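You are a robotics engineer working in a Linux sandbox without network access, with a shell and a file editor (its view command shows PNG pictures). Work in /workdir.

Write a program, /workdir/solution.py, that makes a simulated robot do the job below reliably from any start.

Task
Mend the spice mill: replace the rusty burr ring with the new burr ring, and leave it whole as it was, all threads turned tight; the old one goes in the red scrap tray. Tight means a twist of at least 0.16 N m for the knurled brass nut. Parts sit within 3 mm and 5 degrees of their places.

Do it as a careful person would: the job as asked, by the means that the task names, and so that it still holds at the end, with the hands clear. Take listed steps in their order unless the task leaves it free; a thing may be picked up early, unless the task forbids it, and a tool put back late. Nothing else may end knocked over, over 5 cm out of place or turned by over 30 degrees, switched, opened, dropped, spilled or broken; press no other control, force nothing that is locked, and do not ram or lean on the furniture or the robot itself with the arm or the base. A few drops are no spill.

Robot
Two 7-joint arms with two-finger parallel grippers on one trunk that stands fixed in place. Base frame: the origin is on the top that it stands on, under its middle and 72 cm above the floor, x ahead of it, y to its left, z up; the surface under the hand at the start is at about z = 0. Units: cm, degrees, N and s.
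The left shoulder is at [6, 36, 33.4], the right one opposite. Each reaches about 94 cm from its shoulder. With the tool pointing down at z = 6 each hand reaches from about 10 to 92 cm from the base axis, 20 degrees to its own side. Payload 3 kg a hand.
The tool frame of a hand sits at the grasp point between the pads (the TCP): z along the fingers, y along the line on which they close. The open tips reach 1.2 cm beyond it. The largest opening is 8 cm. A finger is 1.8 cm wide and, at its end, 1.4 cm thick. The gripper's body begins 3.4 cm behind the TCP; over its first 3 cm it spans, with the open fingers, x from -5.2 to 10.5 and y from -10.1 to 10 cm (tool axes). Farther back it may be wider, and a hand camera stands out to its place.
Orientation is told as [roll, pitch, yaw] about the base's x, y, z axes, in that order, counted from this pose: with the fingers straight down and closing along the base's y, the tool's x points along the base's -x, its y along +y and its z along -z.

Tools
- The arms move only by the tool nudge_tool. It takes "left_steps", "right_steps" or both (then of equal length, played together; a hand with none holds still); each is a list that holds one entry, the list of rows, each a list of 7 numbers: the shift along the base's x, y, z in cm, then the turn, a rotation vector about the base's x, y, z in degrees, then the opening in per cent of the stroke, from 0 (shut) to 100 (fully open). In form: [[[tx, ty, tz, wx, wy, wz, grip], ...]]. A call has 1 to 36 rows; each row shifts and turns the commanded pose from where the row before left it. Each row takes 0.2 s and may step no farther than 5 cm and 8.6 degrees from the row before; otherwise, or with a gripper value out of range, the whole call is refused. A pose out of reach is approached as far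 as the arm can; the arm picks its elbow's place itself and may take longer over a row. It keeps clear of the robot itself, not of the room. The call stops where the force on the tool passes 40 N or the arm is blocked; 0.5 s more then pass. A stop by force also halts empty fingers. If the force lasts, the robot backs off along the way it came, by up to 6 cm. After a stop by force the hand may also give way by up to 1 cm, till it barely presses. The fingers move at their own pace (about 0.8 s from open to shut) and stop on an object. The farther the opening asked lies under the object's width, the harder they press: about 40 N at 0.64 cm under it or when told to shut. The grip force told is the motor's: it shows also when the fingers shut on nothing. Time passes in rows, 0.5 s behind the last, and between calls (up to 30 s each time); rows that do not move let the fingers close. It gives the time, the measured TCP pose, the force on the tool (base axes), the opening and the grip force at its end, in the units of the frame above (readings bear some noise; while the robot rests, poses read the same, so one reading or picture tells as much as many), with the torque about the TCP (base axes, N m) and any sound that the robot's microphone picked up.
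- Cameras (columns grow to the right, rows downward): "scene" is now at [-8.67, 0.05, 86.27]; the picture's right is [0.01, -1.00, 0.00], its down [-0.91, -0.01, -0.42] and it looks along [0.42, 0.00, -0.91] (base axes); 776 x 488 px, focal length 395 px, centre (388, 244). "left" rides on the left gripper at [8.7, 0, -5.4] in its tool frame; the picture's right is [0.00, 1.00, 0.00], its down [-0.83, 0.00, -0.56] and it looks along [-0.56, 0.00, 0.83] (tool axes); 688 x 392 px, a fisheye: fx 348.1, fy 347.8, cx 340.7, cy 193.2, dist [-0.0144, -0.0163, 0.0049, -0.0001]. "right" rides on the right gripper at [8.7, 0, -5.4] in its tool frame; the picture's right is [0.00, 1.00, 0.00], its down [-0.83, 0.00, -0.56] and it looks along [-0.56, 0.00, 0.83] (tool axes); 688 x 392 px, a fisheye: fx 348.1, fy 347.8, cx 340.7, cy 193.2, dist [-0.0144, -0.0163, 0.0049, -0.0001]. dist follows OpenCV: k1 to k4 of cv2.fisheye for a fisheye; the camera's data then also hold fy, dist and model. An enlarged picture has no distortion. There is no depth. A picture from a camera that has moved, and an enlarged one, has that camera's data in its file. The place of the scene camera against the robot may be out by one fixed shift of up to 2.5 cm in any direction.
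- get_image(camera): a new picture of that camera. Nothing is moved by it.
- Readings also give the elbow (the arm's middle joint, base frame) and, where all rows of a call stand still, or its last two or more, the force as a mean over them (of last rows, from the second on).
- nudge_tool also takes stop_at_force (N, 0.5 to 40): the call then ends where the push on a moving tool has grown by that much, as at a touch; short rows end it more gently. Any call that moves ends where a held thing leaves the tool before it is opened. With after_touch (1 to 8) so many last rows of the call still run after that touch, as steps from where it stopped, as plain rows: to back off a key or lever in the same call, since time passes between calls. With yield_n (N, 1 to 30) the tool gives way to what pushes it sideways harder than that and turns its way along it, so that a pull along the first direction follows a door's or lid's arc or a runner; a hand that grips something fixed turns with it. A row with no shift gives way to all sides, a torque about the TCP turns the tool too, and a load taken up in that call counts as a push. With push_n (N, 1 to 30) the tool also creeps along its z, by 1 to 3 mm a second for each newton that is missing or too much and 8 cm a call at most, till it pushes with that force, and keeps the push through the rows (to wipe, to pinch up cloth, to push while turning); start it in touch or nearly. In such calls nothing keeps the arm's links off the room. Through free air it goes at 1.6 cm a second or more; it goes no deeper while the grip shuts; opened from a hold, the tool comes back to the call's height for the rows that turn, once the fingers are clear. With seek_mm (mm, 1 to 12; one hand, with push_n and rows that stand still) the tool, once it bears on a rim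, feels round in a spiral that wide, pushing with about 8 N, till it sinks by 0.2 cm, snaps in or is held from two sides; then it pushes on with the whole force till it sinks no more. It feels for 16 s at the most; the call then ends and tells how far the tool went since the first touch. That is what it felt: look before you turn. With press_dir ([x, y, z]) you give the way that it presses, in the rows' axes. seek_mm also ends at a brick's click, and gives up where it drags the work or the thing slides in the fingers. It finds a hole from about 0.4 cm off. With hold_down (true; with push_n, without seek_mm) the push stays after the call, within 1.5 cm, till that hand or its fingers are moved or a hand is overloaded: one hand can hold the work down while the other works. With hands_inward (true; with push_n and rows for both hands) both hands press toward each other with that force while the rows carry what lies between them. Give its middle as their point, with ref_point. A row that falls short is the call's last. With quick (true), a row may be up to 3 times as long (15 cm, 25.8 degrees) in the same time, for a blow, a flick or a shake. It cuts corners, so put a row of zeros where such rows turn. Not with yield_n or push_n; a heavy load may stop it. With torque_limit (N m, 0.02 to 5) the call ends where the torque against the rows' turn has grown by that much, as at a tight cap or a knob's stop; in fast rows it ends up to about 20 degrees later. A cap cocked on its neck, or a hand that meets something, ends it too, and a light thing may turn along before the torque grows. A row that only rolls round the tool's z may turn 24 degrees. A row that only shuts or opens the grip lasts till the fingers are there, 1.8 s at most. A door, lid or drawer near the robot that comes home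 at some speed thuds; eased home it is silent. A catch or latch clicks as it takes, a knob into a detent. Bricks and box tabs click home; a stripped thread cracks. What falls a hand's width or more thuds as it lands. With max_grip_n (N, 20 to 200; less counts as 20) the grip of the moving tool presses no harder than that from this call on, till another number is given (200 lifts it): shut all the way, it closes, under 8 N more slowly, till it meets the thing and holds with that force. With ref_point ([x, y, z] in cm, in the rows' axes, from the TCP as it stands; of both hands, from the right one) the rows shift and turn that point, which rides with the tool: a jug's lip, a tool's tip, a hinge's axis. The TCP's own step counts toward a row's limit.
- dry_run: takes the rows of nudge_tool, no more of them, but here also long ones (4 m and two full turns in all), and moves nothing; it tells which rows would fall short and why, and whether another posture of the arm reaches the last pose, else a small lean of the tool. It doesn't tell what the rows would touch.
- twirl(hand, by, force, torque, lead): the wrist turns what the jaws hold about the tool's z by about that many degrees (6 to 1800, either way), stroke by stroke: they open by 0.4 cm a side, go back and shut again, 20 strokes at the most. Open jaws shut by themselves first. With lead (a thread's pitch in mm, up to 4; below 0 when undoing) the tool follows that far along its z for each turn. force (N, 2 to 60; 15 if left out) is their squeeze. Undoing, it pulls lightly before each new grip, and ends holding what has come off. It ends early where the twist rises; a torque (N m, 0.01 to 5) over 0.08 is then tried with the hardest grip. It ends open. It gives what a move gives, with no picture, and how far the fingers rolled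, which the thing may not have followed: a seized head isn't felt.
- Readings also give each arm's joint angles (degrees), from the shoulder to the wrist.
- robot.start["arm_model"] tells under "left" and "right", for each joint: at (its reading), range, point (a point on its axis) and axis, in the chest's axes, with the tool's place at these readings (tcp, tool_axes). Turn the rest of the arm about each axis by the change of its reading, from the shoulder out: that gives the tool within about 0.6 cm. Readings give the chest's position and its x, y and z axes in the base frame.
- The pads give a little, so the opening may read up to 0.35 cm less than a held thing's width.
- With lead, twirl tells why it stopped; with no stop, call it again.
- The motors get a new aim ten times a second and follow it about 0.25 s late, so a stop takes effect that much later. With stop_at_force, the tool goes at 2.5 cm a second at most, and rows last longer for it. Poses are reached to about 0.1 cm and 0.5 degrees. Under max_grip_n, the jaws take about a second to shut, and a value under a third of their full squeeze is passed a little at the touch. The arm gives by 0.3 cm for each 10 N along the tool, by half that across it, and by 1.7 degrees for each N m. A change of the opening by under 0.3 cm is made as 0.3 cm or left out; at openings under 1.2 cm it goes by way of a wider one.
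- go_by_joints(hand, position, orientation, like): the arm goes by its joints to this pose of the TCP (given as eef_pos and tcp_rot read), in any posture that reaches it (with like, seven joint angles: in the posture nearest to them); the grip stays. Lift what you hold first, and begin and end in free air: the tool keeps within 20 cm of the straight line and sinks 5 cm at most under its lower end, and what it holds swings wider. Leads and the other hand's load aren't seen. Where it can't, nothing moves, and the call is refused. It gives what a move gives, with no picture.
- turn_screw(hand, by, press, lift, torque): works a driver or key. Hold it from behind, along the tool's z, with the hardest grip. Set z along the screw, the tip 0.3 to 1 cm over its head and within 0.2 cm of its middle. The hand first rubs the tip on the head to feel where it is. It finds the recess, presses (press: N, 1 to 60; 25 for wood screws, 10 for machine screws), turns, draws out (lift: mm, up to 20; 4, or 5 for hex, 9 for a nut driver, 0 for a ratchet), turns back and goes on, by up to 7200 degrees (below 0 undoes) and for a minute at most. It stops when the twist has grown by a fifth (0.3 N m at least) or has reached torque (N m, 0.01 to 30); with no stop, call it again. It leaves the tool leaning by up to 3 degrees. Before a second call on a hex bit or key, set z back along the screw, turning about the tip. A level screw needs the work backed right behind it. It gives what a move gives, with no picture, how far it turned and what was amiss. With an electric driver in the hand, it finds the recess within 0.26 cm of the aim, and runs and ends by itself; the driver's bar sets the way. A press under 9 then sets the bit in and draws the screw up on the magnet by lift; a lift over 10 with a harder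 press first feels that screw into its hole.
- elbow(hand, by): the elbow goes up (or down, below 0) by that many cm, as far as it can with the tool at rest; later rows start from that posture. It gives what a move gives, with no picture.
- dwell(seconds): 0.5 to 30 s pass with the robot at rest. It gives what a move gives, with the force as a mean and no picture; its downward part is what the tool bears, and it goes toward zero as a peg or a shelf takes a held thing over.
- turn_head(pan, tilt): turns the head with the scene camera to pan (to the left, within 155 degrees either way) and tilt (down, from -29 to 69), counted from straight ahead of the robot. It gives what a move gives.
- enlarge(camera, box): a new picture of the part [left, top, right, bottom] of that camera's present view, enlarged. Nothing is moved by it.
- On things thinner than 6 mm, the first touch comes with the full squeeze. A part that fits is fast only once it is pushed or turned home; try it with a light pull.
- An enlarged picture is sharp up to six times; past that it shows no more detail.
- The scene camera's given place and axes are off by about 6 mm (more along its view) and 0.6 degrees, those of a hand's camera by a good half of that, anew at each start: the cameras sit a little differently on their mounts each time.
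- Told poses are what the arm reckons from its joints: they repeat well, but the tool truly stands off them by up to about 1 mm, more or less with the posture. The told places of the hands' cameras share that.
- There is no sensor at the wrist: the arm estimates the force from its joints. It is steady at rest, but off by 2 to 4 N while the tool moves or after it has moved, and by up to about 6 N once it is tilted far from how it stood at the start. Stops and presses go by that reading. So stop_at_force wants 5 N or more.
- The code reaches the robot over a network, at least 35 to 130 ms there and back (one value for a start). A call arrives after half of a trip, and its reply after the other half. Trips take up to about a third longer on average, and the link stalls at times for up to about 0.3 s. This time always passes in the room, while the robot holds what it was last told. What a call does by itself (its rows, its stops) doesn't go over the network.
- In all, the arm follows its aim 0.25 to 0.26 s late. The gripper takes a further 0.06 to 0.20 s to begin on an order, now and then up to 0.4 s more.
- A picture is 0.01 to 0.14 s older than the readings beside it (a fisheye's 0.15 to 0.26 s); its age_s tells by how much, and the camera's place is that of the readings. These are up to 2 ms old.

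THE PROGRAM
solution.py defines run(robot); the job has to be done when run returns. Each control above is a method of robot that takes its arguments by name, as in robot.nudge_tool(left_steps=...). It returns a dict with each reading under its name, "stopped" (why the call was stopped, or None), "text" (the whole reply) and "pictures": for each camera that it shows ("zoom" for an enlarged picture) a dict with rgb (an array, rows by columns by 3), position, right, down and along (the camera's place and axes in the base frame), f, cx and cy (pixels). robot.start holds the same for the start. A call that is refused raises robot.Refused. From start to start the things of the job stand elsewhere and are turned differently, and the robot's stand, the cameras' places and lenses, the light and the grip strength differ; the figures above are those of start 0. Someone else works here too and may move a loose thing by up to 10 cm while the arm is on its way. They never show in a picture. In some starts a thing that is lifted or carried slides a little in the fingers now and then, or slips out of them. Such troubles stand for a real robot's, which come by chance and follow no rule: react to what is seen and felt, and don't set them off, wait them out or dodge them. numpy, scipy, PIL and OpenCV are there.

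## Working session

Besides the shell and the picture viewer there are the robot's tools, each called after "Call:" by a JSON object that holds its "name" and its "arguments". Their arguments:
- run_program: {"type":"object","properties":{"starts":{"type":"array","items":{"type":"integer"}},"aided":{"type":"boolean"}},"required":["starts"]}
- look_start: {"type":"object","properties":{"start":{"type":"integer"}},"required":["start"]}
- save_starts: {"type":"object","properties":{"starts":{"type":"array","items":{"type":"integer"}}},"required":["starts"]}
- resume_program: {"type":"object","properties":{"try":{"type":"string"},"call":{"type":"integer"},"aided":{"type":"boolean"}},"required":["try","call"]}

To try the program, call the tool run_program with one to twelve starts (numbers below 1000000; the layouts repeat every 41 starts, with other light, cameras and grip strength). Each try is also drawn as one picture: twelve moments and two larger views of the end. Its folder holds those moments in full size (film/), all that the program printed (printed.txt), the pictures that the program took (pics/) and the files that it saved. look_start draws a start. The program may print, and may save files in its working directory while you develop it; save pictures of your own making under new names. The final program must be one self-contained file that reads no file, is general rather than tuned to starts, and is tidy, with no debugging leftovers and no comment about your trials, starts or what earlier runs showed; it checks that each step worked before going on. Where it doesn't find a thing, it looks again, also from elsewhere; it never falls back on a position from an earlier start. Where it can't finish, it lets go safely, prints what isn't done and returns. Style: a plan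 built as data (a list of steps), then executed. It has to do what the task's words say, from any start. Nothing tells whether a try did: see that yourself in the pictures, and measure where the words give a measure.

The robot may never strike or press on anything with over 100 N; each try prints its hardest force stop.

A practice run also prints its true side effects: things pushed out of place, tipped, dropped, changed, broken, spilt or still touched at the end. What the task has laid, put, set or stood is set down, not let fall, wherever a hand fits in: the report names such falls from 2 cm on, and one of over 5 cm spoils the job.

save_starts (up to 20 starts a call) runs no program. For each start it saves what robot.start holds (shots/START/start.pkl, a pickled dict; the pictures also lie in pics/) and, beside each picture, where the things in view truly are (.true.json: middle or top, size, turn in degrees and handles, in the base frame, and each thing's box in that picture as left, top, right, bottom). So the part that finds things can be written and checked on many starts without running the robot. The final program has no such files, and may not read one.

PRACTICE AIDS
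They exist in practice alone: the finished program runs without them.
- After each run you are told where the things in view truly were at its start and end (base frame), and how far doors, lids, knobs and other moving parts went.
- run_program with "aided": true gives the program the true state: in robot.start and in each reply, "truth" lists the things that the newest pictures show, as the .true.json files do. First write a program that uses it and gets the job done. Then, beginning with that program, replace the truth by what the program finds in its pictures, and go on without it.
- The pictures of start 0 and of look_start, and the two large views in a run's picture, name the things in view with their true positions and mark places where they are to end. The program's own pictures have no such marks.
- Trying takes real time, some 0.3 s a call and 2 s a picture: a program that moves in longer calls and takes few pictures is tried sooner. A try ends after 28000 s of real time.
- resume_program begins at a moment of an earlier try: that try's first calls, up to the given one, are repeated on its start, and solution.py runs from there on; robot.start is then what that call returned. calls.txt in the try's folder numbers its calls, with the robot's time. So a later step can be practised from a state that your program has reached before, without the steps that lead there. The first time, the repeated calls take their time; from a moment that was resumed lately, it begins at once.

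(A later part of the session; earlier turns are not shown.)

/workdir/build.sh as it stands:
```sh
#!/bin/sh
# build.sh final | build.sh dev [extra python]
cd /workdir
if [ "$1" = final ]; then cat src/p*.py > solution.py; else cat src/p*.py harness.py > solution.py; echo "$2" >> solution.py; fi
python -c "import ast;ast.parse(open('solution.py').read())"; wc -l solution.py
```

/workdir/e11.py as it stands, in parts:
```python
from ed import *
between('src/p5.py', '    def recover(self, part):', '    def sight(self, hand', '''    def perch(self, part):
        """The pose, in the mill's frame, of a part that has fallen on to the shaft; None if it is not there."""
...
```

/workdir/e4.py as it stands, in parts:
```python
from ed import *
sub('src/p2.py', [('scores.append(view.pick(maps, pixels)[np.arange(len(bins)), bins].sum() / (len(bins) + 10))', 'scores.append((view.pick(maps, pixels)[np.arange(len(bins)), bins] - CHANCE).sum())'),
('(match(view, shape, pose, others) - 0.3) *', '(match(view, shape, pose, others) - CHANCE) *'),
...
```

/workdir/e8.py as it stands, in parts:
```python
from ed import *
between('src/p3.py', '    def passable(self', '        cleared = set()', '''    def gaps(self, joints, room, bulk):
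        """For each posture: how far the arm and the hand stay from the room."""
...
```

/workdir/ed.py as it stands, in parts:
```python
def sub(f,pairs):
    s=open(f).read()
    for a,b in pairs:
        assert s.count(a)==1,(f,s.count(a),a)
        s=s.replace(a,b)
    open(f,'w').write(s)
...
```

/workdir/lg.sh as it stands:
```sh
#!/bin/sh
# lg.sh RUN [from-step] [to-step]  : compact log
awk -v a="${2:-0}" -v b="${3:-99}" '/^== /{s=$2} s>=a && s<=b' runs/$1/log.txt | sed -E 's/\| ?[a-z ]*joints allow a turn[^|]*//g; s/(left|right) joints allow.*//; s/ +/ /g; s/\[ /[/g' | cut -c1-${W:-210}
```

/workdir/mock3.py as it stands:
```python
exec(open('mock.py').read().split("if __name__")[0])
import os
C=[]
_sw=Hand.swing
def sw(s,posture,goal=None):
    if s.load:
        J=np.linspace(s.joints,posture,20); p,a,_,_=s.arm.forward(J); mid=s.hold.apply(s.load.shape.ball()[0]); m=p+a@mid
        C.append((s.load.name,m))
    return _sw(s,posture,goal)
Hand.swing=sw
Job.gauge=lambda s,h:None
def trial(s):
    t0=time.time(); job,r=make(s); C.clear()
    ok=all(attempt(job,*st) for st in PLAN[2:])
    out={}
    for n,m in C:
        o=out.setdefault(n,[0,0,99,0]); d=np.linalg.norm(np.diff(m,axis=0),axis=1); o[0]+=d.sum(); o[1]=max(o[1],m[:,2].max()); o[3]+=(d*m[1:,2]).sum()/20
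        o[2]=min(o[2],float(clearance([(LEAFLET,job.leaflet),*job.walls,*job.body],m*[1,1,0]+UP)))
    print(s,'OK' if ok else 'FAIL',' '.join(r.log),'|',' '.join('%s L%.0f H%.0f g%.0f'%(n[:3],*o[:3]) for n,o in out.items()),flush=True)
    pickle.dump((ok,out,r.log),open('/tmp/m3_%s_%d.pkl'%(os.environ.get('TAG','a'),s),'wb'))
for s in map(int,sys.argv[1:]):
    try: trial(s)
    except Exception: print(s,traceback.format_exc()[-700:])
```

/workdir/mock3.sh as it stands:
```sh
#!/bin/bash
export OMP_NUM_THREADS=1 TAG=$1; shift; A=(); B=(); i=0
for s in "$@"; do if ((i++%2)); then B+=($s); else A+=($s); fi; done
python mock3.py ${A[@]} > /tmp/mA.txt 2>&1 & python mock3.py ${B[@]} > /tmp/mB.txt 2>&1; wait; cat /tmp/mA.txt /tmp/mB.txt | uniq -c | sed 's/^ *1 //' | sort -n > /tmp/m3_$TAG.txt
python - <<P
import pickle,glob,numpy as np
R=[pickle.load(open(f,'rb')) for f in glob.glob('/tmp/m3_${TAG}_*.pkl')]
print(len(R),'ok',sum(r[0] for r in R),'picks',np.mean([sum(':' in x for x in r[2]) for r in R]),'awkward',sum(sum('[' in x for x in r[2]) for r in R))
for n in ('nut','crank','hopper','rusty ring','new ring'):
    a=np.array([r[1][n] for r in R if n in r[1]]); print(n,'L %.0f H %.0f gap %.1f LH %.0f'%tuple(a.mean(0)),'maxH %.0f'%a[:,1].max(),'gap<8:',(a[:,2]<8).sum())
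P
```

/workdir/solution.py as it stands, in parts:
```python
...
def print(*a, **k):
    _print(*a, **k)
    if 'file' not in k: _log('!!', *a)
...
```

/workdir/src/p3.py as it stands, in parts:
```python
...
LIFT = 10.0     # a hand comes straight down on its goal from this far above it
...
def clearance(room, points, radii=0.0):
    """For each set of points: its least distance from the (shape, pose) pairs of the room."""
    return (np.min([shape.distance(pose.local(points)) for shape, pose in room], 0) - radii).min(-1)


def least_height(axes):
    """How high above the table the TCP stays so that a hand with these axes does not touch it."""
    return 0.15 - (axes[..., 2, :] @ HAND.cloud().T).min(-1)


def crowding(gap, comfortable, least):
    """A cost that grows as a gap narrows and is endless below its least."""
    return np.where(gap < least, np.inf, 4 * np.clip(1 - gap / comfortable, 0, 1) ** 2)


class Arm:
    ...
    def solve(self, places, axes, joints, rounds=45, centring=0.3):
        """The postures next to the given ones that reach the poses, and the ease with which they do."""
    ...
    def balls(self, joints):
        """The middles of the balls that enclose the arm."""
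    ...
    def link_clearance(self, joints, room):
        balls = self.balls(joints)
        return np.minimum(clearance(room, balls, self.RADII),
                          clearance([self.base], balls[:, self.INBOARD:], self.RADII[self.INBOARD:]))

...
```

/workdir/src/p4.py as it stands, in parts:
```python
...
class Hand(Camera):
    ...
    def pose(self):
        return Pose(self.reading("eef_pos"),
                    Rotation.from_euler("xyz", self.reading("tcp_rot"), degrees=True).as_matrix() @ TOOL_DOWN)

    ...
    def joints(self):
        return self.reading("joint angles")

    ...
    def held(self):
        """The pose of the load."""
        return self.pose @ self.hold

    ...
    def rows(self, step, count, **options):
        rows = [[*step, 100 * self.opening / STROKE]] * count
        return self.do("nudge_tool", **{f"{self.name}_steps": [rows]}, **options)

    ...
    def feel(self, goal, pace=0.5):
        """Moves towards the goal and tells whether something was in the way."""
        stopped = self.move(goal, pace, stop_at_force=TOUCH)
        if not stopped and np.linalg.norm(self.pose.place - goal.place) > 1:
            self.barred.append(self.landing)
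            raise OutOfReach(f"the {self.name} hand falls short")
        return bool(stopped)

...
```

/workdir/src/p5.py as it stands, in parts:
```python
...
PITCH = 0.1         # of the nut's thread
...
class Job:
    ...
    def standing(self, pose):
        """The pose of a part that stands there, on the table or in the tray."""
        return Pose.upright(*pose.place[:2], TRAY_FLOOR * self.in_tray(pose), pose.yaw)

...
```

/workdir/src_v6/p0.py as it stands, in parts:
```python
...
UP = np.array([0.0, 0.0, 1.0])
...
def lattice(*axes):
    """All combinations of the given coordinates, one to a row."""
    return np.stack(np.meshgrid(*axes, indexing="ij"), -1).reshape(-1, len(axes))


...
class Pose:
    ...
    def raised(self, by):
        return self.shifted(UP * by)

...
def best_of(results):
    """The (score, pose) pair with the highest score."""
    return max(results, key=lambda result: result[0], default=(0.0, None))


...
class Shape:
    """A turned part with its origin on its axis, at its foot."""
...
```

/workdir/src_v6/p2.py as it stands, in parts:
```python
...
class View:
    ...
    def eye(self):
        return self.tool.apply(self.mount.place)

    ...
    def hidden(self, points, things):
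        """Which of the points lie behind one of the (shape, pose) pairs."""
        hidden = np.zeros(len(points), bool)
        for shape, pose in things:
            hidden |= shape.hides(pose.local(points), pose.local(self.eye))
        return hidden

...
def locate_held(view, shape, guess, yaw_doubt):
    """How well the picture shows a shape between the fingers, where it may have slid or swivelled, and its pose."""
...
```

```bash
cd /workdir && (time ./mock3.sh b 0 2 3 5 6 7 11 12 13 14 17 18 19 20 21 23 24 26 27 29 30 31 32 33 34 35 37 39) > /tmp/out_b.txt 2>&1; cat /tmp/out_b.txt; cut -c1-250 /tmp/m3_b.txt
```

```text
40 ok 40 picks 9.025 awkward 10
nut L 52 H 27 gap 12.9 LH 49 maxH 27 gap<8: 2
crank L 56 H 27 gap 11.5 LH 56 maxH 41 gap<8: 4
hopper L 61 H 28 gap 10.9 LH 65 maxH 29 gap<8: 4
rusty ring L 74 H 26 gap 10.1 LH 69 maxH 42 gap<8: 11
new ring L 56 H 26 gap 10.6 LH 53 maxH 44 gap<8: 12

real	7m45.269s
user	13m20.443s
sys	0m1.458s
0 OK r:nut (34,1) r:cra (42,21) r:hop (31,28) r:rus45 (38,-31) r:new45 r:hop r:cra r:nut | nut L49 H27 g15 cra L56 H27 g13 hop L53 H28 g18 rus L53 H20 g11 new L45 H26 g18
2 OK l:nut (43,-20) l:cra (34,-17) l:hop (22,-2) l:rus45 (42,-38) [new  3] l:new45 l:hop l:cra l:nut | nut L67 H27 g8 cra L39 H27 g14 hop L59 H28 g10 rus L44 H26 g14 new L30 H26 g15
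3 OK l:nut (19,-17) l:cra (28,-30) l:hop (19,-2) l:rus45 (37,-38) r:rus45 (57,-42) l:new45 l:hop l:cra l:nut | nut L51 H27 g14 cra L42 H27 g14 hop L73 H28 g12 rus L52 H26 g17 new L29 H25 g12
5 OK r:nut (34,7) r:cra (43,-6) r:hop (34,22) r:rus44 (21,-12) r:new45 (46,-20) r:new45 r:hop r:cra r:nut | nut L46 H27 g15 cra L69 H27 g13 hop L55 H27 g12 rus L40 H26 g16 new L122 H26 g5
6 OK l:nut (40,-17) l:cra (33,-25) l:hop (13,-14) l:rus45 (52,-31) l:new45 l:hop l:cra l:nut | nut L46 H27 g11 cra L56 H27 g13 hop L59 H28 g13 rus L46 H26 g7 new L38 H26 g17
7 OK l:nut (19,1) l:cra (43,-21) l:hop (28,-26) l:rus45 (44,-40) l:new-14 (13,-5) l:new45 l:hop l:cra l:nut | nut L46 H27 g9 cra L40 H27 g13 hop L59 H28 g9 rus L48 H26 g9 new L50 H25 g9
11 OK r:nut (40,-14) r:cra (35,-5) r:hop (34,16) r:rus45 (12,-16) r:new22 (46,-26) r:new45 r:hop r:cra r:nut | nut L66 H27 g13 cra L45 H27 g12 hop L59 H28 g8 rus L29 H20 g11 new L103 H26 g6
12 OK l:nut (19,-11) l:cra (24,-24) l:hop (13,-17) l:rus45 (13,1) r:rus-28 (45,-47) l:new45 l:hop l:cra l:nut | nut L50 H27 g13 cra L46 H27 g14 hop L67 H28 g10 rus L108 H26 g8 new L30 H20 g13
13 OK l:nut (28,1) l:cra (34,-4) l:hop (37,-29) l:rus44 (43,-18) l:new0 (16,-2) l:new44 l:hop l:cra l:nut | nut L47 H27 g13 cra L49 H27 g14 hop L64 H28 g17 rus L46 H26 g13 new L73 H30 g11
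14 OK r:nut (19,7) r:cra (40,25) r:hop (31,31) r:rus45 (12,-12) r:new55 [tabl 3] (13,16) [new  4] r:new44 r:hop r:cra r:nut | nut L47 H27 g12 cra L44 H27 g10 hop L62 H28 g12 rus L41 H26 g9 new L39 H26 g7
17 OK l:nut (40,-20) l:cra (30,-28) l:hop (13,-14) l:rus45 (16,10) r:rus21 (56,-41) r:new45 (43,-29) l:new45 l:hop l:cra l:nut | nut L52 H27 g14 cra L40 H27 g17 hop L56 H28 g13 rus L105 H26 g8 new L49 H20 g17
18 OK l:nut (22,-26) l:cra (36,-25) l:hop (28,-32) l:rus45 (48,-39) l:new44 l:hop l:cra l:nut | nut L59 H27 g11 cra L42 H27 g13 hop L64 H28 g11 rus L42 H26 g11 new L36 H26 g11
19 OK l:nut (34,-14) l:cra (24,-17) l:hop (37,-5) l:rus45 (19,-5) r:rus45 (24,-61) [new  3] l:new22 (22,-5) l:new45 l:hop l:cra l:nut | nut L56 H27 g14 cra L57 H27 g13 hop L78 H28 g10 rus L112 H26 g14 new L102 H33 g12
20 OK r:nut (34,10) r:cra (25,2) r:hop (31,25) r:rus45 (33,-24) r:new45 r:hop r:cra r:nut | nut L48 H27 g11 cra L39 H27 g16 hop L55 H28 g13 rus L53 H20 g12 new L37 H26 g13
21 OK l:nut (19,-8) l:cra (27,-27) l:hop (40,-23) l:rus44 (50,-34) [new  3] l:new45 l:hop l:cra l:nut | nut L51 H27 g14 cra L47 H27 g13 hop L52 H28 g14 rus L40 H26 g13 new L32 H26 g11
23 OK l:nut (16,-11) l:cra (19,-19) l:hop (52,-20) l:rus45 (42,-30) l:new0 (25,-35) l:new44 l:hop l:cra l:nut | nut L49 H27 g14 cra L49 H27 g11 hop L65 H28 g9 rus L32 H26 g14 new L42 H26 g12
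24 OK l:nut (28,4) l:cra (24,-24) l:hop (34,-8) l:rus45 (48,-32) l:new22 (31,-17) l:new45 l:hop l:cra l:nut | nut L48 H27 g10 cra L52 H27 g16 hop L59 H28 g11 rus L50 H26 g12 new L32 H26 g13
26 OK l:nut (19,-23) l:cra (16,-9) l:hop (28,-29) l:rus45 (48,-35) l:new0 (25,-2) l:new45 l:hop l:cra l:nut | nut L48 H27 g10 cra L68 H27 g9 hop L52 H28 g10 rus L32 H26 g9 new L44 H25 g9
27 OK l:nut (25,-2) l:cra (33,0) l:hop (46,16) l:rus45 (28,-42) l:new0 (34,10) l:new44 l:hop l:cra l:nut | nut L52 H27 g15 cra L65 H27 g9 hop L110 H28 g2 rus L32 H26 g12 new L72 H26 g8
29 OK l:nut (34,-5) l:cra (41,-7) l:hop (43,7) l:rus45 (22,0) r:rus22 (39,-44) l:new45 l:hop l:cra l:nut | nut L51 H27 g19 cra L52 H27 g12 hop L86 H28 g12 rus L98 H26 g10 new L36 H25 g8
30 OK l:nut (25,-5) l:cra (38,-19) l:hop (34,-2) l:rus45 (13,-5) r:rus45 (61,-42) l:new45 l:hop l:cra l:nut | nut L56 H27 g13 cra L43 H27 g17 hop L71 H28 g9 rus L105 H26 g9 new L33 H26 g9
31 OK l:nut (19,-11) l:cra (20,-22) l:hop (49,-17) l:rus45 (16,1) r:rus45 (43,-48) [new  3] l:new44 l:hop l:cra l:nut | nut L50 H27 g17 cra L44 H27 g12 hop L54 H28 g8 rus L101 H26 g11 new L32 H26 g17
32 OK l:nut (31,1) l:cra (36,-6) l:hop (19,-11) l:rus45 (25,10) r:rus45 (54,-55) l:new45 l:hop l:cra l:nut | nut L65 H27 g13 cra L55 H27 g10 hop L75 H28 g16 rus L136 H26 g6 new L20 H20 g16
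33 OK l:nut (34,1) l:cra (25,1) l:hop (37,-8) l:rus44 (37,13) r:rus55 (21,-57) l:new22 (40,16) l:new44 l:hop l:cra l:nut | nut L50 H27 g14 cra L51 H27 g17 hop L53 H28 g9 rus L135 H27 g10 new L103 H26 g6
34 OK l:nut (28,-29) l:cra (40,-19) l:hop (34,-5) l:rus44 (16,10) r:rus21 (41,-45) l:new44 l:hop l:cra l:nut | nut L53 H27 g16 cra L51 H27 g12 hop L65 H29 g7 rus L99 H26 g6 new L28 H26 g17
35 OK l:nut [tabl 3] (40,-26) l:cra (29,-26) l:hop (31,-14) l:rus45 (40,-35) r:rus21 (50,-43) l:new45 l:hop l:cra [nut 3] l:nut | nut L63 H27 g7 cra L45 H27 g13 hop L57 H27 g6 rus L60 H26 g5 new L34 H21 g13
37 OK l:nut (31,-2) l:cra (34,7) l:hop (34,-17) l:rus45 (19,1) r:rus44 (28,-64) l:new-13 (43,-2) l:new45 l:hop l:cra l:nut | nut L50 H27 g15 cra L77 H27 g13 hop L56 H28 g11 rus L120 H32 g2 new L80 H26 g4
39 OK l:nut (25,1) l:cra (32,-29) l:hop (34,-5) l:rus44 (52,-34) l:new44 l:hop l:cra l:nut | nut L47 H27 g13 cra L41 H27 g13 hop L57 H28 g11 rus L47 H26 g17 new L41 H26 g8
```

```bash
cd /workdir && ./build.sh final && python - <<'E'
import ast,re,collections
s=open('solution.py').read(); t=ast.parse(s)
names=collections.Counter(re.findall(r'[A-Za-z_][A-Za-z_0-9]*',s))
for n in ast.walk(t):
    if isinstance(n,(ast.FunctionDef,ast.ClassDef)) and names[n.name]<2: print('unused',n.name)
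    if isinstance(n,ast.Name) and isinstance(n.ctx,ast.Store) and names[n.id]<2: print('unused var',n.id)
print([ (i+1,len(l)) for i,l in enumerate(s.split('\n')) if len(l)>120])
E
python -m pyflakes solution.py 2>&1 | head; grep -n 'open(\|truth\|pickle\|start 0' solution.py
```

```text
1863 solution.py
unused __matmul__
[(337, 121), (626, 129), (752, 126), (775, 124), (792, 121), (816, 124), (1426, 123), (1543, 121), (1564, 127), (1655, 124), (1704, 121)]
python3.13: No module named pyflakes
```

```bash
cd /workdir && for n in 337 626 752 775 792 816 1426 1543 1564 1655 1704; do sed -n "${n}p" solution.py; done
```

```text
        seen &= ~self.hidden(world, [(shape, pose), *others, *(blind for blind in self.blinds if blind[0] is not shape)])
    foot = np.vstack([lattice(run, [-depth - 1.2], [0]), lattice([-length - 1.5, length + 1.5], np.linspace(-depth, 0, 8), [0])])
            step = (drift + slopes.mT @ np.linalg.solve(slopes @ slopes.mT + 1e-3 * np.eye(6), miss - slopes @ drift))[..., 0]
        drums = [(Shape(tubes=[(0, r, -r, r)]), Pose(middle)) for middle, r in zip(self.balls(joints[None])[0], self.RADII)]
        costs = crowding(np.min([clearance(room + self.trunk, points + UP * z) for z in (0, LIFT / 2, LIFT)], 0), 4, 0.3)
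        return np.minimum(self.link_clearance(joints, room), clearance(room + self.trunk, places[:, None] + bulk @ axes.mT))
                quality, seen = best_of([(quality, seen), locate_held(view, part.shape, hand.held, 8 * bool(part.period))])
        nut.pose = Pose(UP * np.clip(nut.pose.place[2] - np.sign(by) * turns * PITCH, nut.level, nut.level + nut.thread))
        hand.feel(goal.raised(-min(leeway / 2, goal.place[2] - self.standing(target).place[2] - least_height(goal.axes))), 0.2)
            if "sank" in hand.rows(np.zeros(6), 3, push_n=8, seek_mm=3, press_dir=-UP) and hand.held.place[2] - home < 0.35:
        found = {"mill": self.mill, ring.name: ring.pose, "tray": self.tray, "leaflet": self.leaflet or self.outlook > 1}
```

```bash
cd /workdir && python - <<'E'
from ed import *
sub('src/p2.py',[('''        seen &= ~self.hidden(world, [(shape, pose), *others, *(blind for blind in self.blinds if blind[0] is not shape)])
''','''        blinds = [blind for blind in self.blinds if blind[0] is not shape]
        seen &= ~self.hidden(world, [(shape, pose), *others, *blinds])
'''),
('''    foot = np.vstack([lattice(run, [-depth - 1.2], [0]), lattice([-length - 1.5, length + 1.5], np.linspace(-depth, 0, 8), [0])])
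''','''    foot = np.vstack([lattice(run, [-depth - 1.2], [0]),
                      lattice([-length - 1.5, length + 1.5], np.linspace(-depth, 0, 8), [0])])
''')])
sub('src/p3.py',[('''            step = (drift + slopes.mT @ np.linalg.solve(slopes @ slopes.mT + 1e-3 * np.eye(6), miss - slopes @ drift))[..., 0]
''','''            pull = np.linalg.solve(slopes @ slopes.mT + 1e-3 * np.eye(6), miss - slopes @ drift)
            step = (drift + slopes.mT @ pull)[..., 0]
'''),
('''        drums = [(Shape(tubes=[(0, r, -r, r)]), Pose(middle)) for middle, r in zip(self.balls(joints[None])[0], self.RADII)]
''','''        drums = [(Shape(tubes=[(0, r, -r, r)]), Pose(middle))
                 for middle, r in zip(self.balls(joints[None])[0], self.RADII)]
'''),
('''        costs = crowding(np.min([clearance(room + self.trunk, points + UP * z) for z in (0, LIFT / 2, LIFT)], 0), 4, 0.3)
''','''        gaps = [clearance(room + self.trunk, points + UP * z) for z in (0, LIFT / 2, LIFT)]
        costs = crowding(np.min(gaps, 0), 4, 0.3)
'''),
('''        return np.minimum(self.link_clearance(joints, room), clearance(room + self.trunk, places[:, None] + bulk @ axes.mT))
''','''        return np.minimum(self.link_clearance(joints, room),
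                          clearance(room + self.trunk, places[:, None] + bulk @ axes.mT))
''')])
sub('src/p5.py',[('''                quality, seen = best_of([(quality, seen), locate_held(view, part.shape, hand.held, 8 * bool(part.period))])
''','''                sighting = locate_held(view, part.shape, hand.held, 8 * bool(part.period))
                quality, seen = best_of([(quality, seen), sighting])
'''),
('''        nut.pose = Pose(UP * np.clip(nut.pose.place[2] - np.sign(by) * turns * PITCH, nut.level, nut.level + nut.thread))
''','''        height = nut.pose.place[2] - np.sign(by) * turns * PITCH
        nut.pose = Pose(UP * np.clip(height, nut.level, nut.level + nut.thread))
'''),
('''        hand.feel(goal.raised(-min(leeway / 2, goal.place[2] - self.standing(target).place[2] - least_height(goal.axes))), 0.2)
''','''        room_below = goal.place[2] - self.standing(target).place[2] - least_height(goal.axes)
        hand.feel(goal.raised(-min(leeway / 2, room_below)), 0.2)
'''),
('''            if "sank" in hand.rows(np.zeros(6), 3, push_n=8, seek_mm=3, press_dir=-UP) and hand.held.place[2] - home < 0.35:
''','''            felt = hand.rows(np.zeros(6), 3, push_n=8, seek_mm=3, press_dir=-UP)
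            if "sank" in felt and hand.held.place[2] - home < 0.35:
'''),
('''        found = {"mill": self.mill, ring.name: ring.pose, "tray": self.tray, "leaflet": self.leaflet or self.outlook > 1}
''','''        found = {"mill": self.mill, ring.name: ring.pose, "tray": self.tray,
                 "leaflet": self.leaflet or self.outlook > 1}
''')])
E
./mock2.sh 0 2; ./build.sh dev ""
```

```text
0 OK r:nut (34,1) r:cra (41,15) r:hop (28,28) r:rus45 (38,-31) r:new45 r:hop r:cra r:nut swings 42 15s
2 OK l:nut (43,-20) l:cra (34,-17) l:hop (22,-2) l:rus45 (42,-38) [new  3] l:new45 l:hop l:cra l:nut swings 43 17s
1990 solution.py
```

Call:
{"name": "run_program", "arguments": {"starts": [254,256,259,260,261,262,268,271,273,274,279,283], "aided": true}}

```text
start 254: the program ran to its end; ended at 831 s after 317 calls; force stops 0; side effects: none; picture: runs/042_start254/film.png
truly, at the start (base frame, cm): green spice mill middle [28.4, -14.3, 8.6], turned -102.0 degrees; new burr ring middle [17.6, -28.4, 1.1], turned 127.0 degrees; brass hopper middle [28.4, -14.3, 11.7], turned -102.0 degrees; steel crank middle [27.7, -17.9, 16.7], turned -102.0 degrees; knurled brass nut middle [28.4, -14.3, 17.1], turned -102.0 degrees; rusty burr ring middle [28.4, -14.3, 10.1], turned -102.0 degrees; scrap top [34.4, -42.9, 0.4], turned 69.0 degrees; leaflet middle [57.7, -22.8, 13.3], turned -86.0 degrees; red scrap tray middle [34.4, -42.9, 1.3], turned 69.0 degrees
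truly, at the end (base frame, cm): green spice mill middle [28.4, -14.2, 8.6], turned -102.0 degrees; new burr ring middle [28.5, -14.3, 10.1], turned -102.0 degrees; brass hopper middle [28.4, -14.2, 11.7], turned -101.0 degrees; steel crank middle [27.6, -17.8, 16.7], turned -103.0 degrees; knurled brass nut middle [28.4, -14.2, 17.1], turned 46.0 degrees; rusty burr ring middle [35.5, -44.1, 1.5], turned 86.0 degrees; scrap top [34.4, -43.0, 0.4], turned 69.0 degrees
done 830.5

start 256: the program ran to its end; ended at 1036 s after 409 calls; force stops 0; side effects: none; picture: runs/042_start256/film.png
truly, at the start (base frame, cm): green spice mill middle [28.8, -14.5, 8.6], turned -71.0 degrees; new burr ring middle [29.1, -37.1, 1.1], turned -121.0 degrees; brass hopper middle [28.8, -14.5, 11.7], turned -71.0 degrees; steel crank middle [30.0, -18.0, 16.7], turned -71.0 degrees; knurled brass nut middle [28.8, -14.5, 17.1], turned -71.0 degrees; rusty burr ring middle [28.8, -14.5, 10.1], turned -71.0 degrees; scrap top [27.2, -53.0, 0.4], turned -87.0 degrees; red scrap tray middle [27.2, -53.0, 1.3], turned -87.0 degrees; leaflet middle [57.3, -23.2, 13.3], turned -85.0 degrees
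truly, at the end (base frame, cm): green spice mill middle [28.8, -14.5, 8.6], turned -72.0 degrees; new burr ring middle [28.9, -14.5, 10.1], turned 109.0 degrees; brass hopper middle [28.9, -14.5, 11.7], turned -72.0 degrees; steel crank middle [30.0, -18.0, 16.7], turned -72.0 degrees; knurled brass nut middle [28.8, -14.5, 17.1], turned -20.0 degrees; rusty burr ring middle [27.0, -52.9, 1.5], turned -18.0 degrees; scrap top [27.2, -53.0, 0.4], turned -87.0 degrees
put the new ring in the mill: the new ring has slipped out of the fingers
screw the nut on tight: the nut has slipped out of the fingers
done 1035.8

start 259: the program ran to its end; ended at 763 s after 291 calls; force stops 0; side effects: none; picture: runs/042_start259/film.png
truly, at the start (base frame, cm): green spice mill middle [22.0, -14.7, 8.6], turned -92.0 degrees; new burr ring middle [27.8, -28.4, 1.1], turned 142.0 degrees; brass hopper middle [22.0, -14.7, 11.7], turned -92.0 degrees; steel crank middle [21.9, -18.5, 16.7], turned -92.0 degrees; knurled brass nut middle [22.0, -14.7, 17.1], turned -92.0 degrees; rusty burr ring middle [22.0, -14.7, 10.1], turned -92.0 degrees; scrap top [43.8, -18.0, 0.4], turned 137.0 degrees; leaflet middle [55.6, 3.5, 13.3], turned -47.0 degrees; red scrap tray middle [43.8, -18.0, 1.3], turned 137.0 degrees
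truly, at the end (base frame, cm): green spice mill middle [22.0, -14.7, 8.6], turned -92.0 degrees; new burr ring middle [21.9, -14.7, 10.1], turned 90.0 degrees; brass hopper middle [22.0, -14.8, 11.7], turned -91.0 degrees; steel crank middle [21.8, -18.4, 16.7], turned -93.0 degrees; knurled brass nut middle [22.0, -14.7, 17.1], turned 68.0 degrees; rusty burr ring middle [43.5, -17.5, 1.5], turned -179.0 degrees; scrap top [43.8, -18.0, 0.4], turned 137.0 degrees
done 762.6

start 260: the program ran to its end; ended at 822 s after 320 calls; force stops 0; side effects: none; picture: runs/042_start260/film.png
truly, at the start (base frame, cm): green spice mill middle [32.4, 11.7, 8.6], turned -91.0 degrees; new burr ring middle [6.2, 19.1, 1.1], turned -4.0 degrees; brass hopper middle [32.4, 11.7, 11.7], turned -91.0 degrees; steel crank middle [32.3, 8.0, 16.7], turned -91.0 degrees; knurled brass nut middle [32.4, 11.7, 17.1], turned -91.0 degrees; rusty burr ring middle [32.4, 11.7, 10.1], turned -91.0 degrees; scrap top [12.3, -12.6, 0.4], turned -67.0 degrees; leaflet middle [53.0, 1.7, 13.3], turned -132.0 degrees
truly, at the end (base frame, cm): green spice mill middle [32.4, 11.7, 8.6], turned -92.0 degrees; new burr ring middle [32.4, 11.7, 10.1], turned -91.0 degrees; brass hopper middle [32.4, 11.8, 11.7], turned -91.0 degrees; steel crank middle [32.2, 8.0, 16.7], turned -92.0 degrees; knurled brass nut middle [32.4, 11.7, 17.1], turned -139.0 degrees; rusty burr ring middle [12.0, -13.0, 1.5], turned 141.0 degrees; scrap top [12.3, -12.6, 0.4], turned -67.0 degrees
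done 821.5

start 261: the program ran to its end; ended at 788 s after 296 calls; force stops 0; side effects: none; picture: runs/042_start261/film.png
truly, at the start (base frame, cm): green spice mill middle [28.2, -2.7, 8.6], turned -61.0 degrees; new burr ring middle [17.8, -27.2, 1.1], turned 179.0 degrees; brass hopper middle [28.2, -2.7, 11.7], turned -61.0 degrees; steel crank middle [30.0, -6.0, 16.7], turned -61.0 degrees; knurled brass nut middle [28.2, -2.7, 17.1], turned -61.0 degrees; rusty burr ring middle [28.2, -2.7, 10.1], turned -61.0 degrees; scrap top [39.1, -27.7, 0.4], turned 120.0 degrees; leaflet middle [51.9, 2.0, 13.3], turned -41.0 degrees; red scrap tray middle [39.1, -27.7, 1.3], turned 120.0 degrees
truly, at the end (base frame, cm): green spice mill middle [28.2, -2.7, 8.6], turned -61.0 degrees; new burr ring middle [28.2, -2.8, 10.1], turned -61.0 degrees; brass hopper middle [28.2, -2.8, 11.7], turned -61.0 degrees; steel crank middle [29.9, -6.0, 16.7], turned -62.0 degrees; knurled brass nut middle [28.2, -2.7, 17.1], turned -79.0 degrees; rusty burr ring middle [39.5, -27.5, 1.5], turned -131.0 degrees; scrap top [39.1, -27.7, 0.4], turned 120.0 degrees
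done 787.7

start 262: the program ran to its end; ended at 1047 s after 371 calls; force stops 0; side effects: none; picture: runs/042_start262/film.png
truly, at the start (base frame, cm): green spice mill middle [31.5, -20.8, 8.6], turned 2.0 degrees; new burr ring middle [30.7, -37.4, 1.1], turned 49.0 degrees; brass hopper middle [31.5, -20.8, 11.7], turned 2.0 degrees; steel crank middle [35.2, -20.6, 16.7], turned 2.0 degrees; knurled brass nut middle [31.5, -20.8, 17.1], turned 2.0 degrees; rusty burr ring middle [31.5, -20.8, 10.1], turned 2.0 degrees; scrap top [45.0, -47.3, 0.4], turned -57.0 degrees; leaflet middle [48.7, -6.9, 13.3], turned -41.0 degrees; red scrap tray middle [45.0, -47.3, 1.3], turned -57.0 degrees
truly, at the end (base frame, cm): green spice mill middle [31.5, -20.8, 8.6], turned 2.0 degrees; brass hopper middle [31.5, -20.9, 11.7], turned 2.0 degrees; steel crank middle [35.2, -20.7, 16.7], turned 1.0 degrees; knurled brass nut middle [31.5, -20.8, 17.1], turned -31.0 degrees; rusty burr ring middle [44.1, -47.1, 1.5], turned -24.0 degrees; scrap top [45.0, -47.3, 0.4], turned -57.0 degrees
put the new ring in the mill: the left hand cannot get at the mill
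put the new ring in the mill: the left hand cannot get at the mill
put the new ring in the mill: the left hand cannot get at the mill
put the new ring in the mill: the left hand cannot get at the mill
screw the nut on tight: the nut is not between the fingers
done 1046.7

start 268: the program ran to its end; ended at 930 s after 353 calls; force stops 0; side effects: none; picture: runs/042_start268/film.png
truly, at the start (base frame, cm): green spice mill middle [26.7, -13.1, 8.6], turned -126.0 degrees; new burr ring middle [34.9, -36.5, 1.1], turned -104.0 degrees; brass hopper middle [26.7, -13.1, 11.7], turned -126.0 degrees; steel crank middle [24.4, -16.1, 16.7], turned -126.0 degrees; knurled brass nut middle [26.7, -13.1, 17.1], turned -126.0 degrees; rusty burr ring middle [26.7, -13.1, 10.1], turned -126.0 degrees; scrap top [28.6, -65.4, 0.4], turned -76.0 degrees; leaflet middle [52.8, -17.9, 13.3], turned -98.0 degrees
truly, at the end (base frame, cm): green spice mill middle [26.7, -13.1, 8.6], turned -127.0 degrees; new burr ring middle [26.7, -13.1, 10.1], turned 53.0 degrees; brass hopper middle [26.7, -13.1, 11.7], turned -132.0 degrees; steel crank middle [24.4, -16.0, 16.7], turned -128.0 degrees; knurled brass nut middle [26.7, -13.1, 17.1], turned 34.0 degrees; rusty burr ring middle [29.0, -65.0, 1.5], turned -165.0 degrees; scrap top [28.6, -65.4, 0.4], turned -76.0 degrees
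done 929.6

start 271: the program ran to its end; ended at 823 s after 298 calls; force stops 0; side effects: none; picture: runs/042_start271/film.png
truly, at the start (base frame, cm): green spice mill middle [21.7, -27.4, 8.6], turned -38.0 degrees; new burr ring middle [31.4, -19.1, 1.1], turned 39.0 degrees; brass hopper middle [21.7, -27.4, 11.7], turned -38.0 degrees; steel crank middle [24.7, -29.7, 16.7], turned -38.0 degrees; knurled brass nut middle [21.7, -27.4, 17.1], turned -38.0 degrees; rusty burr ring middle [21.7, -27.4, 10.1], turned -38.0 degrees; scrap top [57.3, -31.1, 0.4], turned 154.0 degrees; leaflet middle [43.5, 4.6, 13.3], turned -26.0 degrees; red scrap tray middle [57.3, -31.1, 1.3], turned 154.0 degrees
truly, at the end (base frame, cm): green spice mill middle [21.7, -27.4, 8.6], turned -37.0 degrees; brass hopper middle [21.8, -27.4, 11.7], turned -37.0 degrees; steel crank middle [24.6, -29.7, 16.7], turned -38.0 degrees; knurled brass nut middle [21.7, -27.4, 17.1], turned 105.0 degrees; rusty burr ring middle [57.5, -30.6, 1.5], turned 106.0 degrees; scrap top [57.3, -31.1, 0.4], turned 154.0 degrees
done 823.1

start 273: the program ran to its end; ended at 852 s after 317 calls; force stops 0; side effects: none; picture: runs/042_start273/film.png
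truly, at the start (base frame, cm): green spice mill middle [23.2, -21.8, 8.6], turned -135.0 degrees; new burr ring middle [37.0, -17.4, 1.1], turned 43.0 degrees; brass hopper middle [23.2, -21.8, 11.7], turned -135.0 degrees; steel crank middle [20.6, -24.5, 16.7], turned -135.0 degrees; knurled brass nut middle [23.2, -21.8, 17.1], turned -135.0 degrees; rusty burr ring middle [23.2, -21.8, 10.1], turned -135.0 degrees; scrap top [28.9, -42.0, 0.4], turned -64.0 degrees; leaflet middle [55.9, -19.3, 13.3], turned -90.0 degrees; red scrap tray middle [28.9, -42.0, 1.3], turned -64.0 degrees
truly, at the end (base frame, cm): green spice mill middle [23.2, -21.8, 8.6], turned -133.0 degrees; new burr ring middle [23.1, -21.8, 10.1], turned 46.0 degrees; brass hopper middle [23.2, -21.8, 11.7], turned -134.0 degrees; steel crank middle [20.6, -24.5, 16.7], turned -135.0 degrees; knurled brass nut middle [23.2, -21.8, 17.1], turned 23.0 degrees; rusty burr ring middle [28.6, -41.6, 1.5], turned -76.0 degrees; scrap top [28.9, -42.0, 0.4], turned -64.0 degrees
done 852.3

start 274: the program ran to its end; ended at 933 s after 354 calls; force stops 0; side effects: none; picture: runs/042_start274/film.png
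truly, at the start (base frame, cm): green spice mill middle [24.9, -25.8, 8.6], turned -37.0 degrees; new burr ring middle [39.8, -29.8, 1.1], turned 174.0 degrees; brass hopper middle [24.9, -25.8, 11.7], turned -37.0 degrees; steel crank middle [27.8, -28.0, 16.7], turned -37.0 degrees; knurled brass nut middle [24.9, -25.8, 17.1], turned -37.0 degrees; rusty burr ring middle [24.9, -25.8, 10.1], turned -37.0 degrees; scrap top [52.5, -40.1, 0.4], turned -33.0 degrees; leaflet middle [55.0, -5.0, 13.3], turned -39.0 degrees; red scrap tray middle [52.5, -40.1, 1.3], turned -33.0 degrees
truly, at the end (base frame, cm): green spice mill middle [24.9, -25.8, 8.6], turned -37.0 degrees; new burr ring middle [24.9, -25.8, 10.1], turned 143.0 degrees; brass hopper middle [24.9, -25.7, 11.7], turned 67.0 degrees; steel crank middle [27.8, -28.1, 16.7], turned -39.0 degrees; knurled brass nut middle [24.9, -25.8, 17.1], turned 126.0 degrees; rusty burr ring middle [52.9, -40.1, 1.5], turned -157.0 degrees; scrap top [52.5, -40.1, 0.4], turned -33.0 degrees
put the rusty ring in the scrap tray: the left hand cannot get at the tray
put the hopper back: the hopper has slipped out of the fingers
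done 933.0

start 279: the program ran to its end; ended at 902 s after 358 calls; force stops 0; side effects: none; picture: runs/042_start279/film.png
truly, at the start (base frame, cm): green spice mill middle [26.1, -16.0, 8.6], turned -119.0 degrees; new burr ring middle [25.8, -30.3, 1.1], turned -21.0 degrees; brass hopper middle [26.1, -16.0, 11.7], turned -119.0 degrees; steel crank middle [24.3, -19.2, 16.7], turned -119.0 degrees; knurled brass nut middle [26.1, -16.0, 17.1], turned -119.0 degrees; rusty burr ring middle [26.1, -16.0, 10.1], turned -119.0 degrees; scrap top [21.7, -57.3, 0.4], turned -69.0 degrees; leaflet middle [54.8, -13.8, 13.3], turned -106.0 degrees; red scrap tray middle [21.7, -57.3, 1.3], turned -69.0 degrees
truly, at the end (base frame, cm): green spice mill middle [26.1, -16.0, 8.6], turned -118.0 degrees; new burr ring middle [26.2, -16.0, 10.1], turned 62.0 degrees; brass hopper middle [26.2, -15.9, 11.7], turned -119.0 degrees; steel crank middle [24.3, -19.2, 16.7], turned -120.0 degrees; knurled brass nut middle [26.1, -16.0, 17.1], turned -152.0 degrees; rusty burr ring middle [21.0, -57.5, 1.5], turned 35.0 degrees; scrap top [21.7, -57.3, 0.4], turned -69.0 degrees
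put the rusty ring in the scrap tray: the rusty ring does not come to rest where it should
done 901.6

start 283: the program ran to its end; ended at 1001 s after 389 calls; force stops 0; side effects: none; picture: runs/042_start283/film.png
truly, at the start (base frame, cm): green spice mill middle [18.2, -15.2, 8.6], turned -71.0 degrees; new burr ring middle [34.4, -39.9, 1.1], turned -67.0 degrees; brass hopper middle [18.2, -15.2, 11.7], turned -71.0 degrees; steel crank middle [19.4, -18.7, 16.7], turned -71.0 degrees; knurled brass nut middle [18.2, -15.2, 17.1], turned -71.0 degrees; rusty burr ring middle [18.2, -15.2, 10.1], turned -71.0 degrees; scrap top [28.9, -64.8, 0.4], turned -93.0 degrees; leaflet middle [53.2, -32.3, 13.3], turned -103.0 degrees; red scrap tray middle [28.9, -64.8, 1.3], turned -93.0 degrees
truly, at the end (base frame, cm): green spice mill middle [18.2, -15.2, 8.6], turned -71.0 degrees; new burr ring middle [18.3, -15.2, 10.1], turned 109.0 degrees; brass hopper middle [18.2, -15.1, 11.7], turned -71.0 degrees; steel crank middle [19.4, -18.7, 16.7], turned -72.0 degrees; knurled brass nut middle [18.2, -15.2, 17.1], turned 84.0 degrees; rusty burr ring middle [29.5, -64.4, 1.5], turned 107.0 degrees; scrap top [28.9, -64.8, 0.4], turned -93.0 degrees
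put the crank back: the crank is not between the fingers
done 1001.4
```

```bash
cd /workdir; F='enlarge\|get_image\|dwell\|evidence\|> identify\|locate_tipped\|fit (\|locate (\|locate_held'; W=230 ./lg.sh 042_start262 7 7 | grep -v "$F" | cut -c1-200 | head -70
```

```text
== 7 put the new ring in the mill calls 195
 truth green spi [31.5, -20.8, 8.6] 2.0; new burr [30.7, -37.4, 1.1] 49.0; brass hop [10.1, -17.0, 2.7] -150.0; steel cra [25.0, -8.0, 1.9] 23.0; knurled b [16.0, -10.9, 1.0] -23.0; rusty bur [44.1, -
> bring left new ring 
> pick left new ring 
 #196 t587 cpu10.0 nudge l [15.8, 13.99, 72.15] [0.1, 22.1, -66.1] F [-0.9, 0.8, 0.2] gap 5.98 
 #197 t590 go_by r [49.74, -30.05, 43.68] [24.7, -1.8, 89.1] F [1.1, -0.1, -2.2] gap 5.98 q [3 -5 3 107 5 103 -84] d1 
 #198 t593 go_by r [26.79, -23.83, 72.22] [0.0, 22.0, 30.4] F [1.9, 1.2, -2.4] gap 5.98 q [29 -20 1 75 0 147 -1] d1 
 #199 t598 cpu2.6 go_by l [34.18, 23.06, 83.18] [0.9, -9.1, -40.7] F [0.2, -0.8, -0.4] gap 5.98 q [15 8 15 13 -3 150 -13] d2 
 #200 t600 go_by l [54.1, -11.31, 56.01] [0.9, -3.3, -38.7] F [0.7, 0.9, 1.0] gap 5.98 q [37 34 17 36 -12 107 9] d3 
 #201 t601 go_by l [30.66, -37.37, 12.38] [0.5, 0.0, -48.9] F [-1.0, 2.6, 2.4] gap 5.98 q [58 59 24 61 -23 64 32] d1 
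 #202 t602 nudge l [30.71, -37.36, 12.4] [-0.1, -0.2, -48.9] F [-0.5, 1.9, 1.9] gap 7.99 
 #205 t604 nudge l [30.71, -37.36, 12.4] [-0.1, -0.2, -48.9] F [-0.5, 2.0, 1.9] gap 5.98 
 #206 t609 nudge l {'stop_at_force': 7.0} [30.65, -37.54, 3.22] [0.4, 0.1, -48.9] F [1.1, 1.7, -0.6] gap 5.98 
 match 0.85
 #209 t612 nudge l {'stop_at_force': 7.0} [30.68, -37.52, 2.42] [-0.1, -0.1, -48.9] F [0.1, 2.2, 0.2] gap 5.98 
 #210 t614 nudge l [30.68, -37.53, 2.43] [-0.2, -0.1, -48.9] F [0.2, 2.4, 0.1] gap 4.11 
 #211 t616 nudge l [30.7, -37.5, 12.38] [-0.3, 0.1, -48.9] F [-1.4, 2.3, -0.9] gap 4.11 
> check_hold left
 truth new burr [30.7, -37.4, 11.1] 49.0;
 hold: tcp in part (-0.01 -0.02 2.49|-97.6^0.0) tilt 0.0
> park left left 
 #214 t649 cpu30.3 go_by l [44.15, -6.45, 37.45] [-9.5, 5.1, -8.4] F [-1.7, 0.0, -0.1] gap 4.11 q [12 2 33 111 11 66 33] d3 
 #215 t652 go_by l [37.01, 31.01, 26.47] [0.1, 0.2, 60.1] F [-1.3, 1.1, -0.2] gap 4.11 q [-38 -54 48 162 40 67 37] d2 
 #216 t653 go_by l [37.01, 31.0, 12.5] [0.1, 0.2, 60.0] F [-1.0, -0.4, 0.3] gap 4.11 q [-52 -33 77 167 60 38 29] d3 
> check_hold left
 truth new burr [37.0, 30.9, 11.2] 158.0^1;
 hold: tcp in part (-0.01 -0.04 2.49|-97.7^0.0) tilt 0.0
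> set_down left (37.00 31.00 0.00|157.7^0.0)
 #219 t659 nudge l {'stop_at_force': 7.0} [37.06, 31.05, 3.54] [0.2, -0.2, 60.1] F [0.2, 0.8, 0.5] gap 4.11 
 #220 t661 nudge l {'stop_at_force': 7.0} [37.0, 31.01, 2.41] [-0.4, -0.3, 60.0] F [-0.8, 1.7, 1.6] gap 4.11 stopped in row 8 (left hand): the force on the tool changed by as much as was asked; the co
 #221 t662 nudge l [37.0, 31.01, 2.41] [-0.4, -0.3, 60.0] F [-0.3, 1.7, 1.2] gap 6.02 
 #222 t664 nudge l [37.02, 31.03, 12.48] [-0.4, -0.3, 60.0] F [-0.6, 1.5, 0.2] gap 6.02 
 #223 t665 nudge l [37.02, 31.02, 12.47] [-0.4, -0.3, 60.0] F [-0.6, 1.6, 0.3] gap 7.99 
 #226 t668 nudge l [37.02, 31.02, 12.46] [-0.4, -0.3, 60.0] F [-0.6, 1.5, 0.2] gap 5.98 
> pick left new ring 
 #227 t669 nudge l [37.02, 31.03, 12.46] [-0.4, -0.3, 60.0] F [-0.6, 1.6, 0.2] gap 5.98 
 #228 t671 go_by l [34.43, 28.73, 14.68] [15.4, 14.1, -26.3] F [0.0, 1.1, 0.7] gap 5.98 q [-10 -19 35 167 -9 42 1] d1 
 #229 t674 go_by l [36.95, 30.92, 12.48] [-0.3, 45.2, -119.9] F [0.0, 1.1, 1.7] gap 5.98 q [30 -7 -4 167 -74 48 -28] d0 
 #230 t675 nudge l [36.94, 30.92, 12.47] [-0.2, 45.1, -119.8] F [0.0, 1.2, 1.7] gap 7.99 
 #233 t677 nudge l [36.94, 30.92, 12.47] [-0.2, 45.1, -119.8] F [-0.1, 1.1, 1.7] gap 5.98 
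 #234 t682 nudge l {'stop_at_force': 7.0} [36.96, 30.91, 3.4] [-0.1, 44.7, -120.1] F [1.2, 1.6, 0.9] gap 5.98 
 match 0.77
 #237 t684 nudge l {'stop_at_force': 7.0} [36.93, 30.96, 2.4] [0.4, 45.2, -119.2] F [1.2, 1.1, 0.4] gap 5.98 
 #238 t686 nudge l [36.94, 30.95, 2.41] [0.4, 45.2, -119.3] F [1.2, 1.2, 0.4] gap 4.11 
 #239 t688 nudge l [36.96, 31.01, 12.49] [0.4, 45.2, -119.2] F [0.6, 0.7, -1.2] gap 4.11 
> check_hold left
 hold: tcp in part (0.00 -0.00 2.39|82.4^45.0) tilt 45.0
!! put the new ring in the mill: the left hand cannot get at the mill
> bring left new ring 
!! put the new ring in the mill: the left hand cannot get at the mill
> bring left new ring 
!! put the new ring in the mill: the left hand cannot get at the mill
> bring left new ring 
!! put the new ring in the mill: the left hand cannot get at the mill
> bring left new ring 
 #242 t698 cpu6.2 go_by l [23.45, 28.46, 15.51] [49.8, 26.3, -13.6] F [0.9, 0.1, -0.7] gap 4.11 q [38 -11 12 166 -26 75 42] d2 
 #243 t700 go_by l [18.19, 2.06, 18.53] [-2.7, -6.9, -13.2] F [0.4, 1.4, -0.8] gap 4.11 q [78 -19 -9 166 -16 28 70] d3 
 #244 t702 go_by l [24.39, -10.65, 21.57] [-14.5, 18.0, 31.9] F [-0.8, 2.2, -0.4] gap 4.11 q [75 -2 -7 145 38 24 69] d1 
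 #245 t704 go_by l [31.47, -20.8, 21.35] [0.0, 45.2, 84.7] F [-1.3, 2.1, 1.0] gap 4.11 q [70 15 -3 124 92 20 68] d1 
> check_hold left
 hold: tcp in part (-0.00 -0.01 2.39|82.5^45.0) tilt 45.0
> insert left (31.45 -20.81 9.00|2.4^0.0)
 #250 t710 nudge l {'stop_at_force': 7.0} [31.48, -20.8, 13.57] [0.0, 45.1, 85.1] F [-0.4, -0.4, -0.5] gap 4.11 
> check_hold left
 hold: tcp in part (0.02 -0.01 2.42|82.0^45.0) tilt 45.0
 #253 t712 nudge l {'stop_at_force': 7.0} [31.48, -20.82, 12.73] [-0.3, 44.7, 84.4] F [-0.3, -0.6, 0.3] gap 4.11 
 #254 t715 nudge l {'stop_at_force': 7.0} [31.47, -20.86, 11.5] [0.0, 45.1, 84.1] F [-0.9, 0.4, 2.0] gap 4.11 stopped in row 10 (left hand): the force on the tool changed by as much as was asked; the 
 #255 t716 nudge l [31.47, -20.86, 11.49] [0.0, 45.1, 84.1] F [-1.0, 0.6, 1.9] gap 6.02 
> check_seat left new ring
 #256 t718 nudge l [31.38, -20.82, 21.39] [0.0, 45.1, 84.1] F [0.0, -0.2, 3.2] gap 6.02 
```

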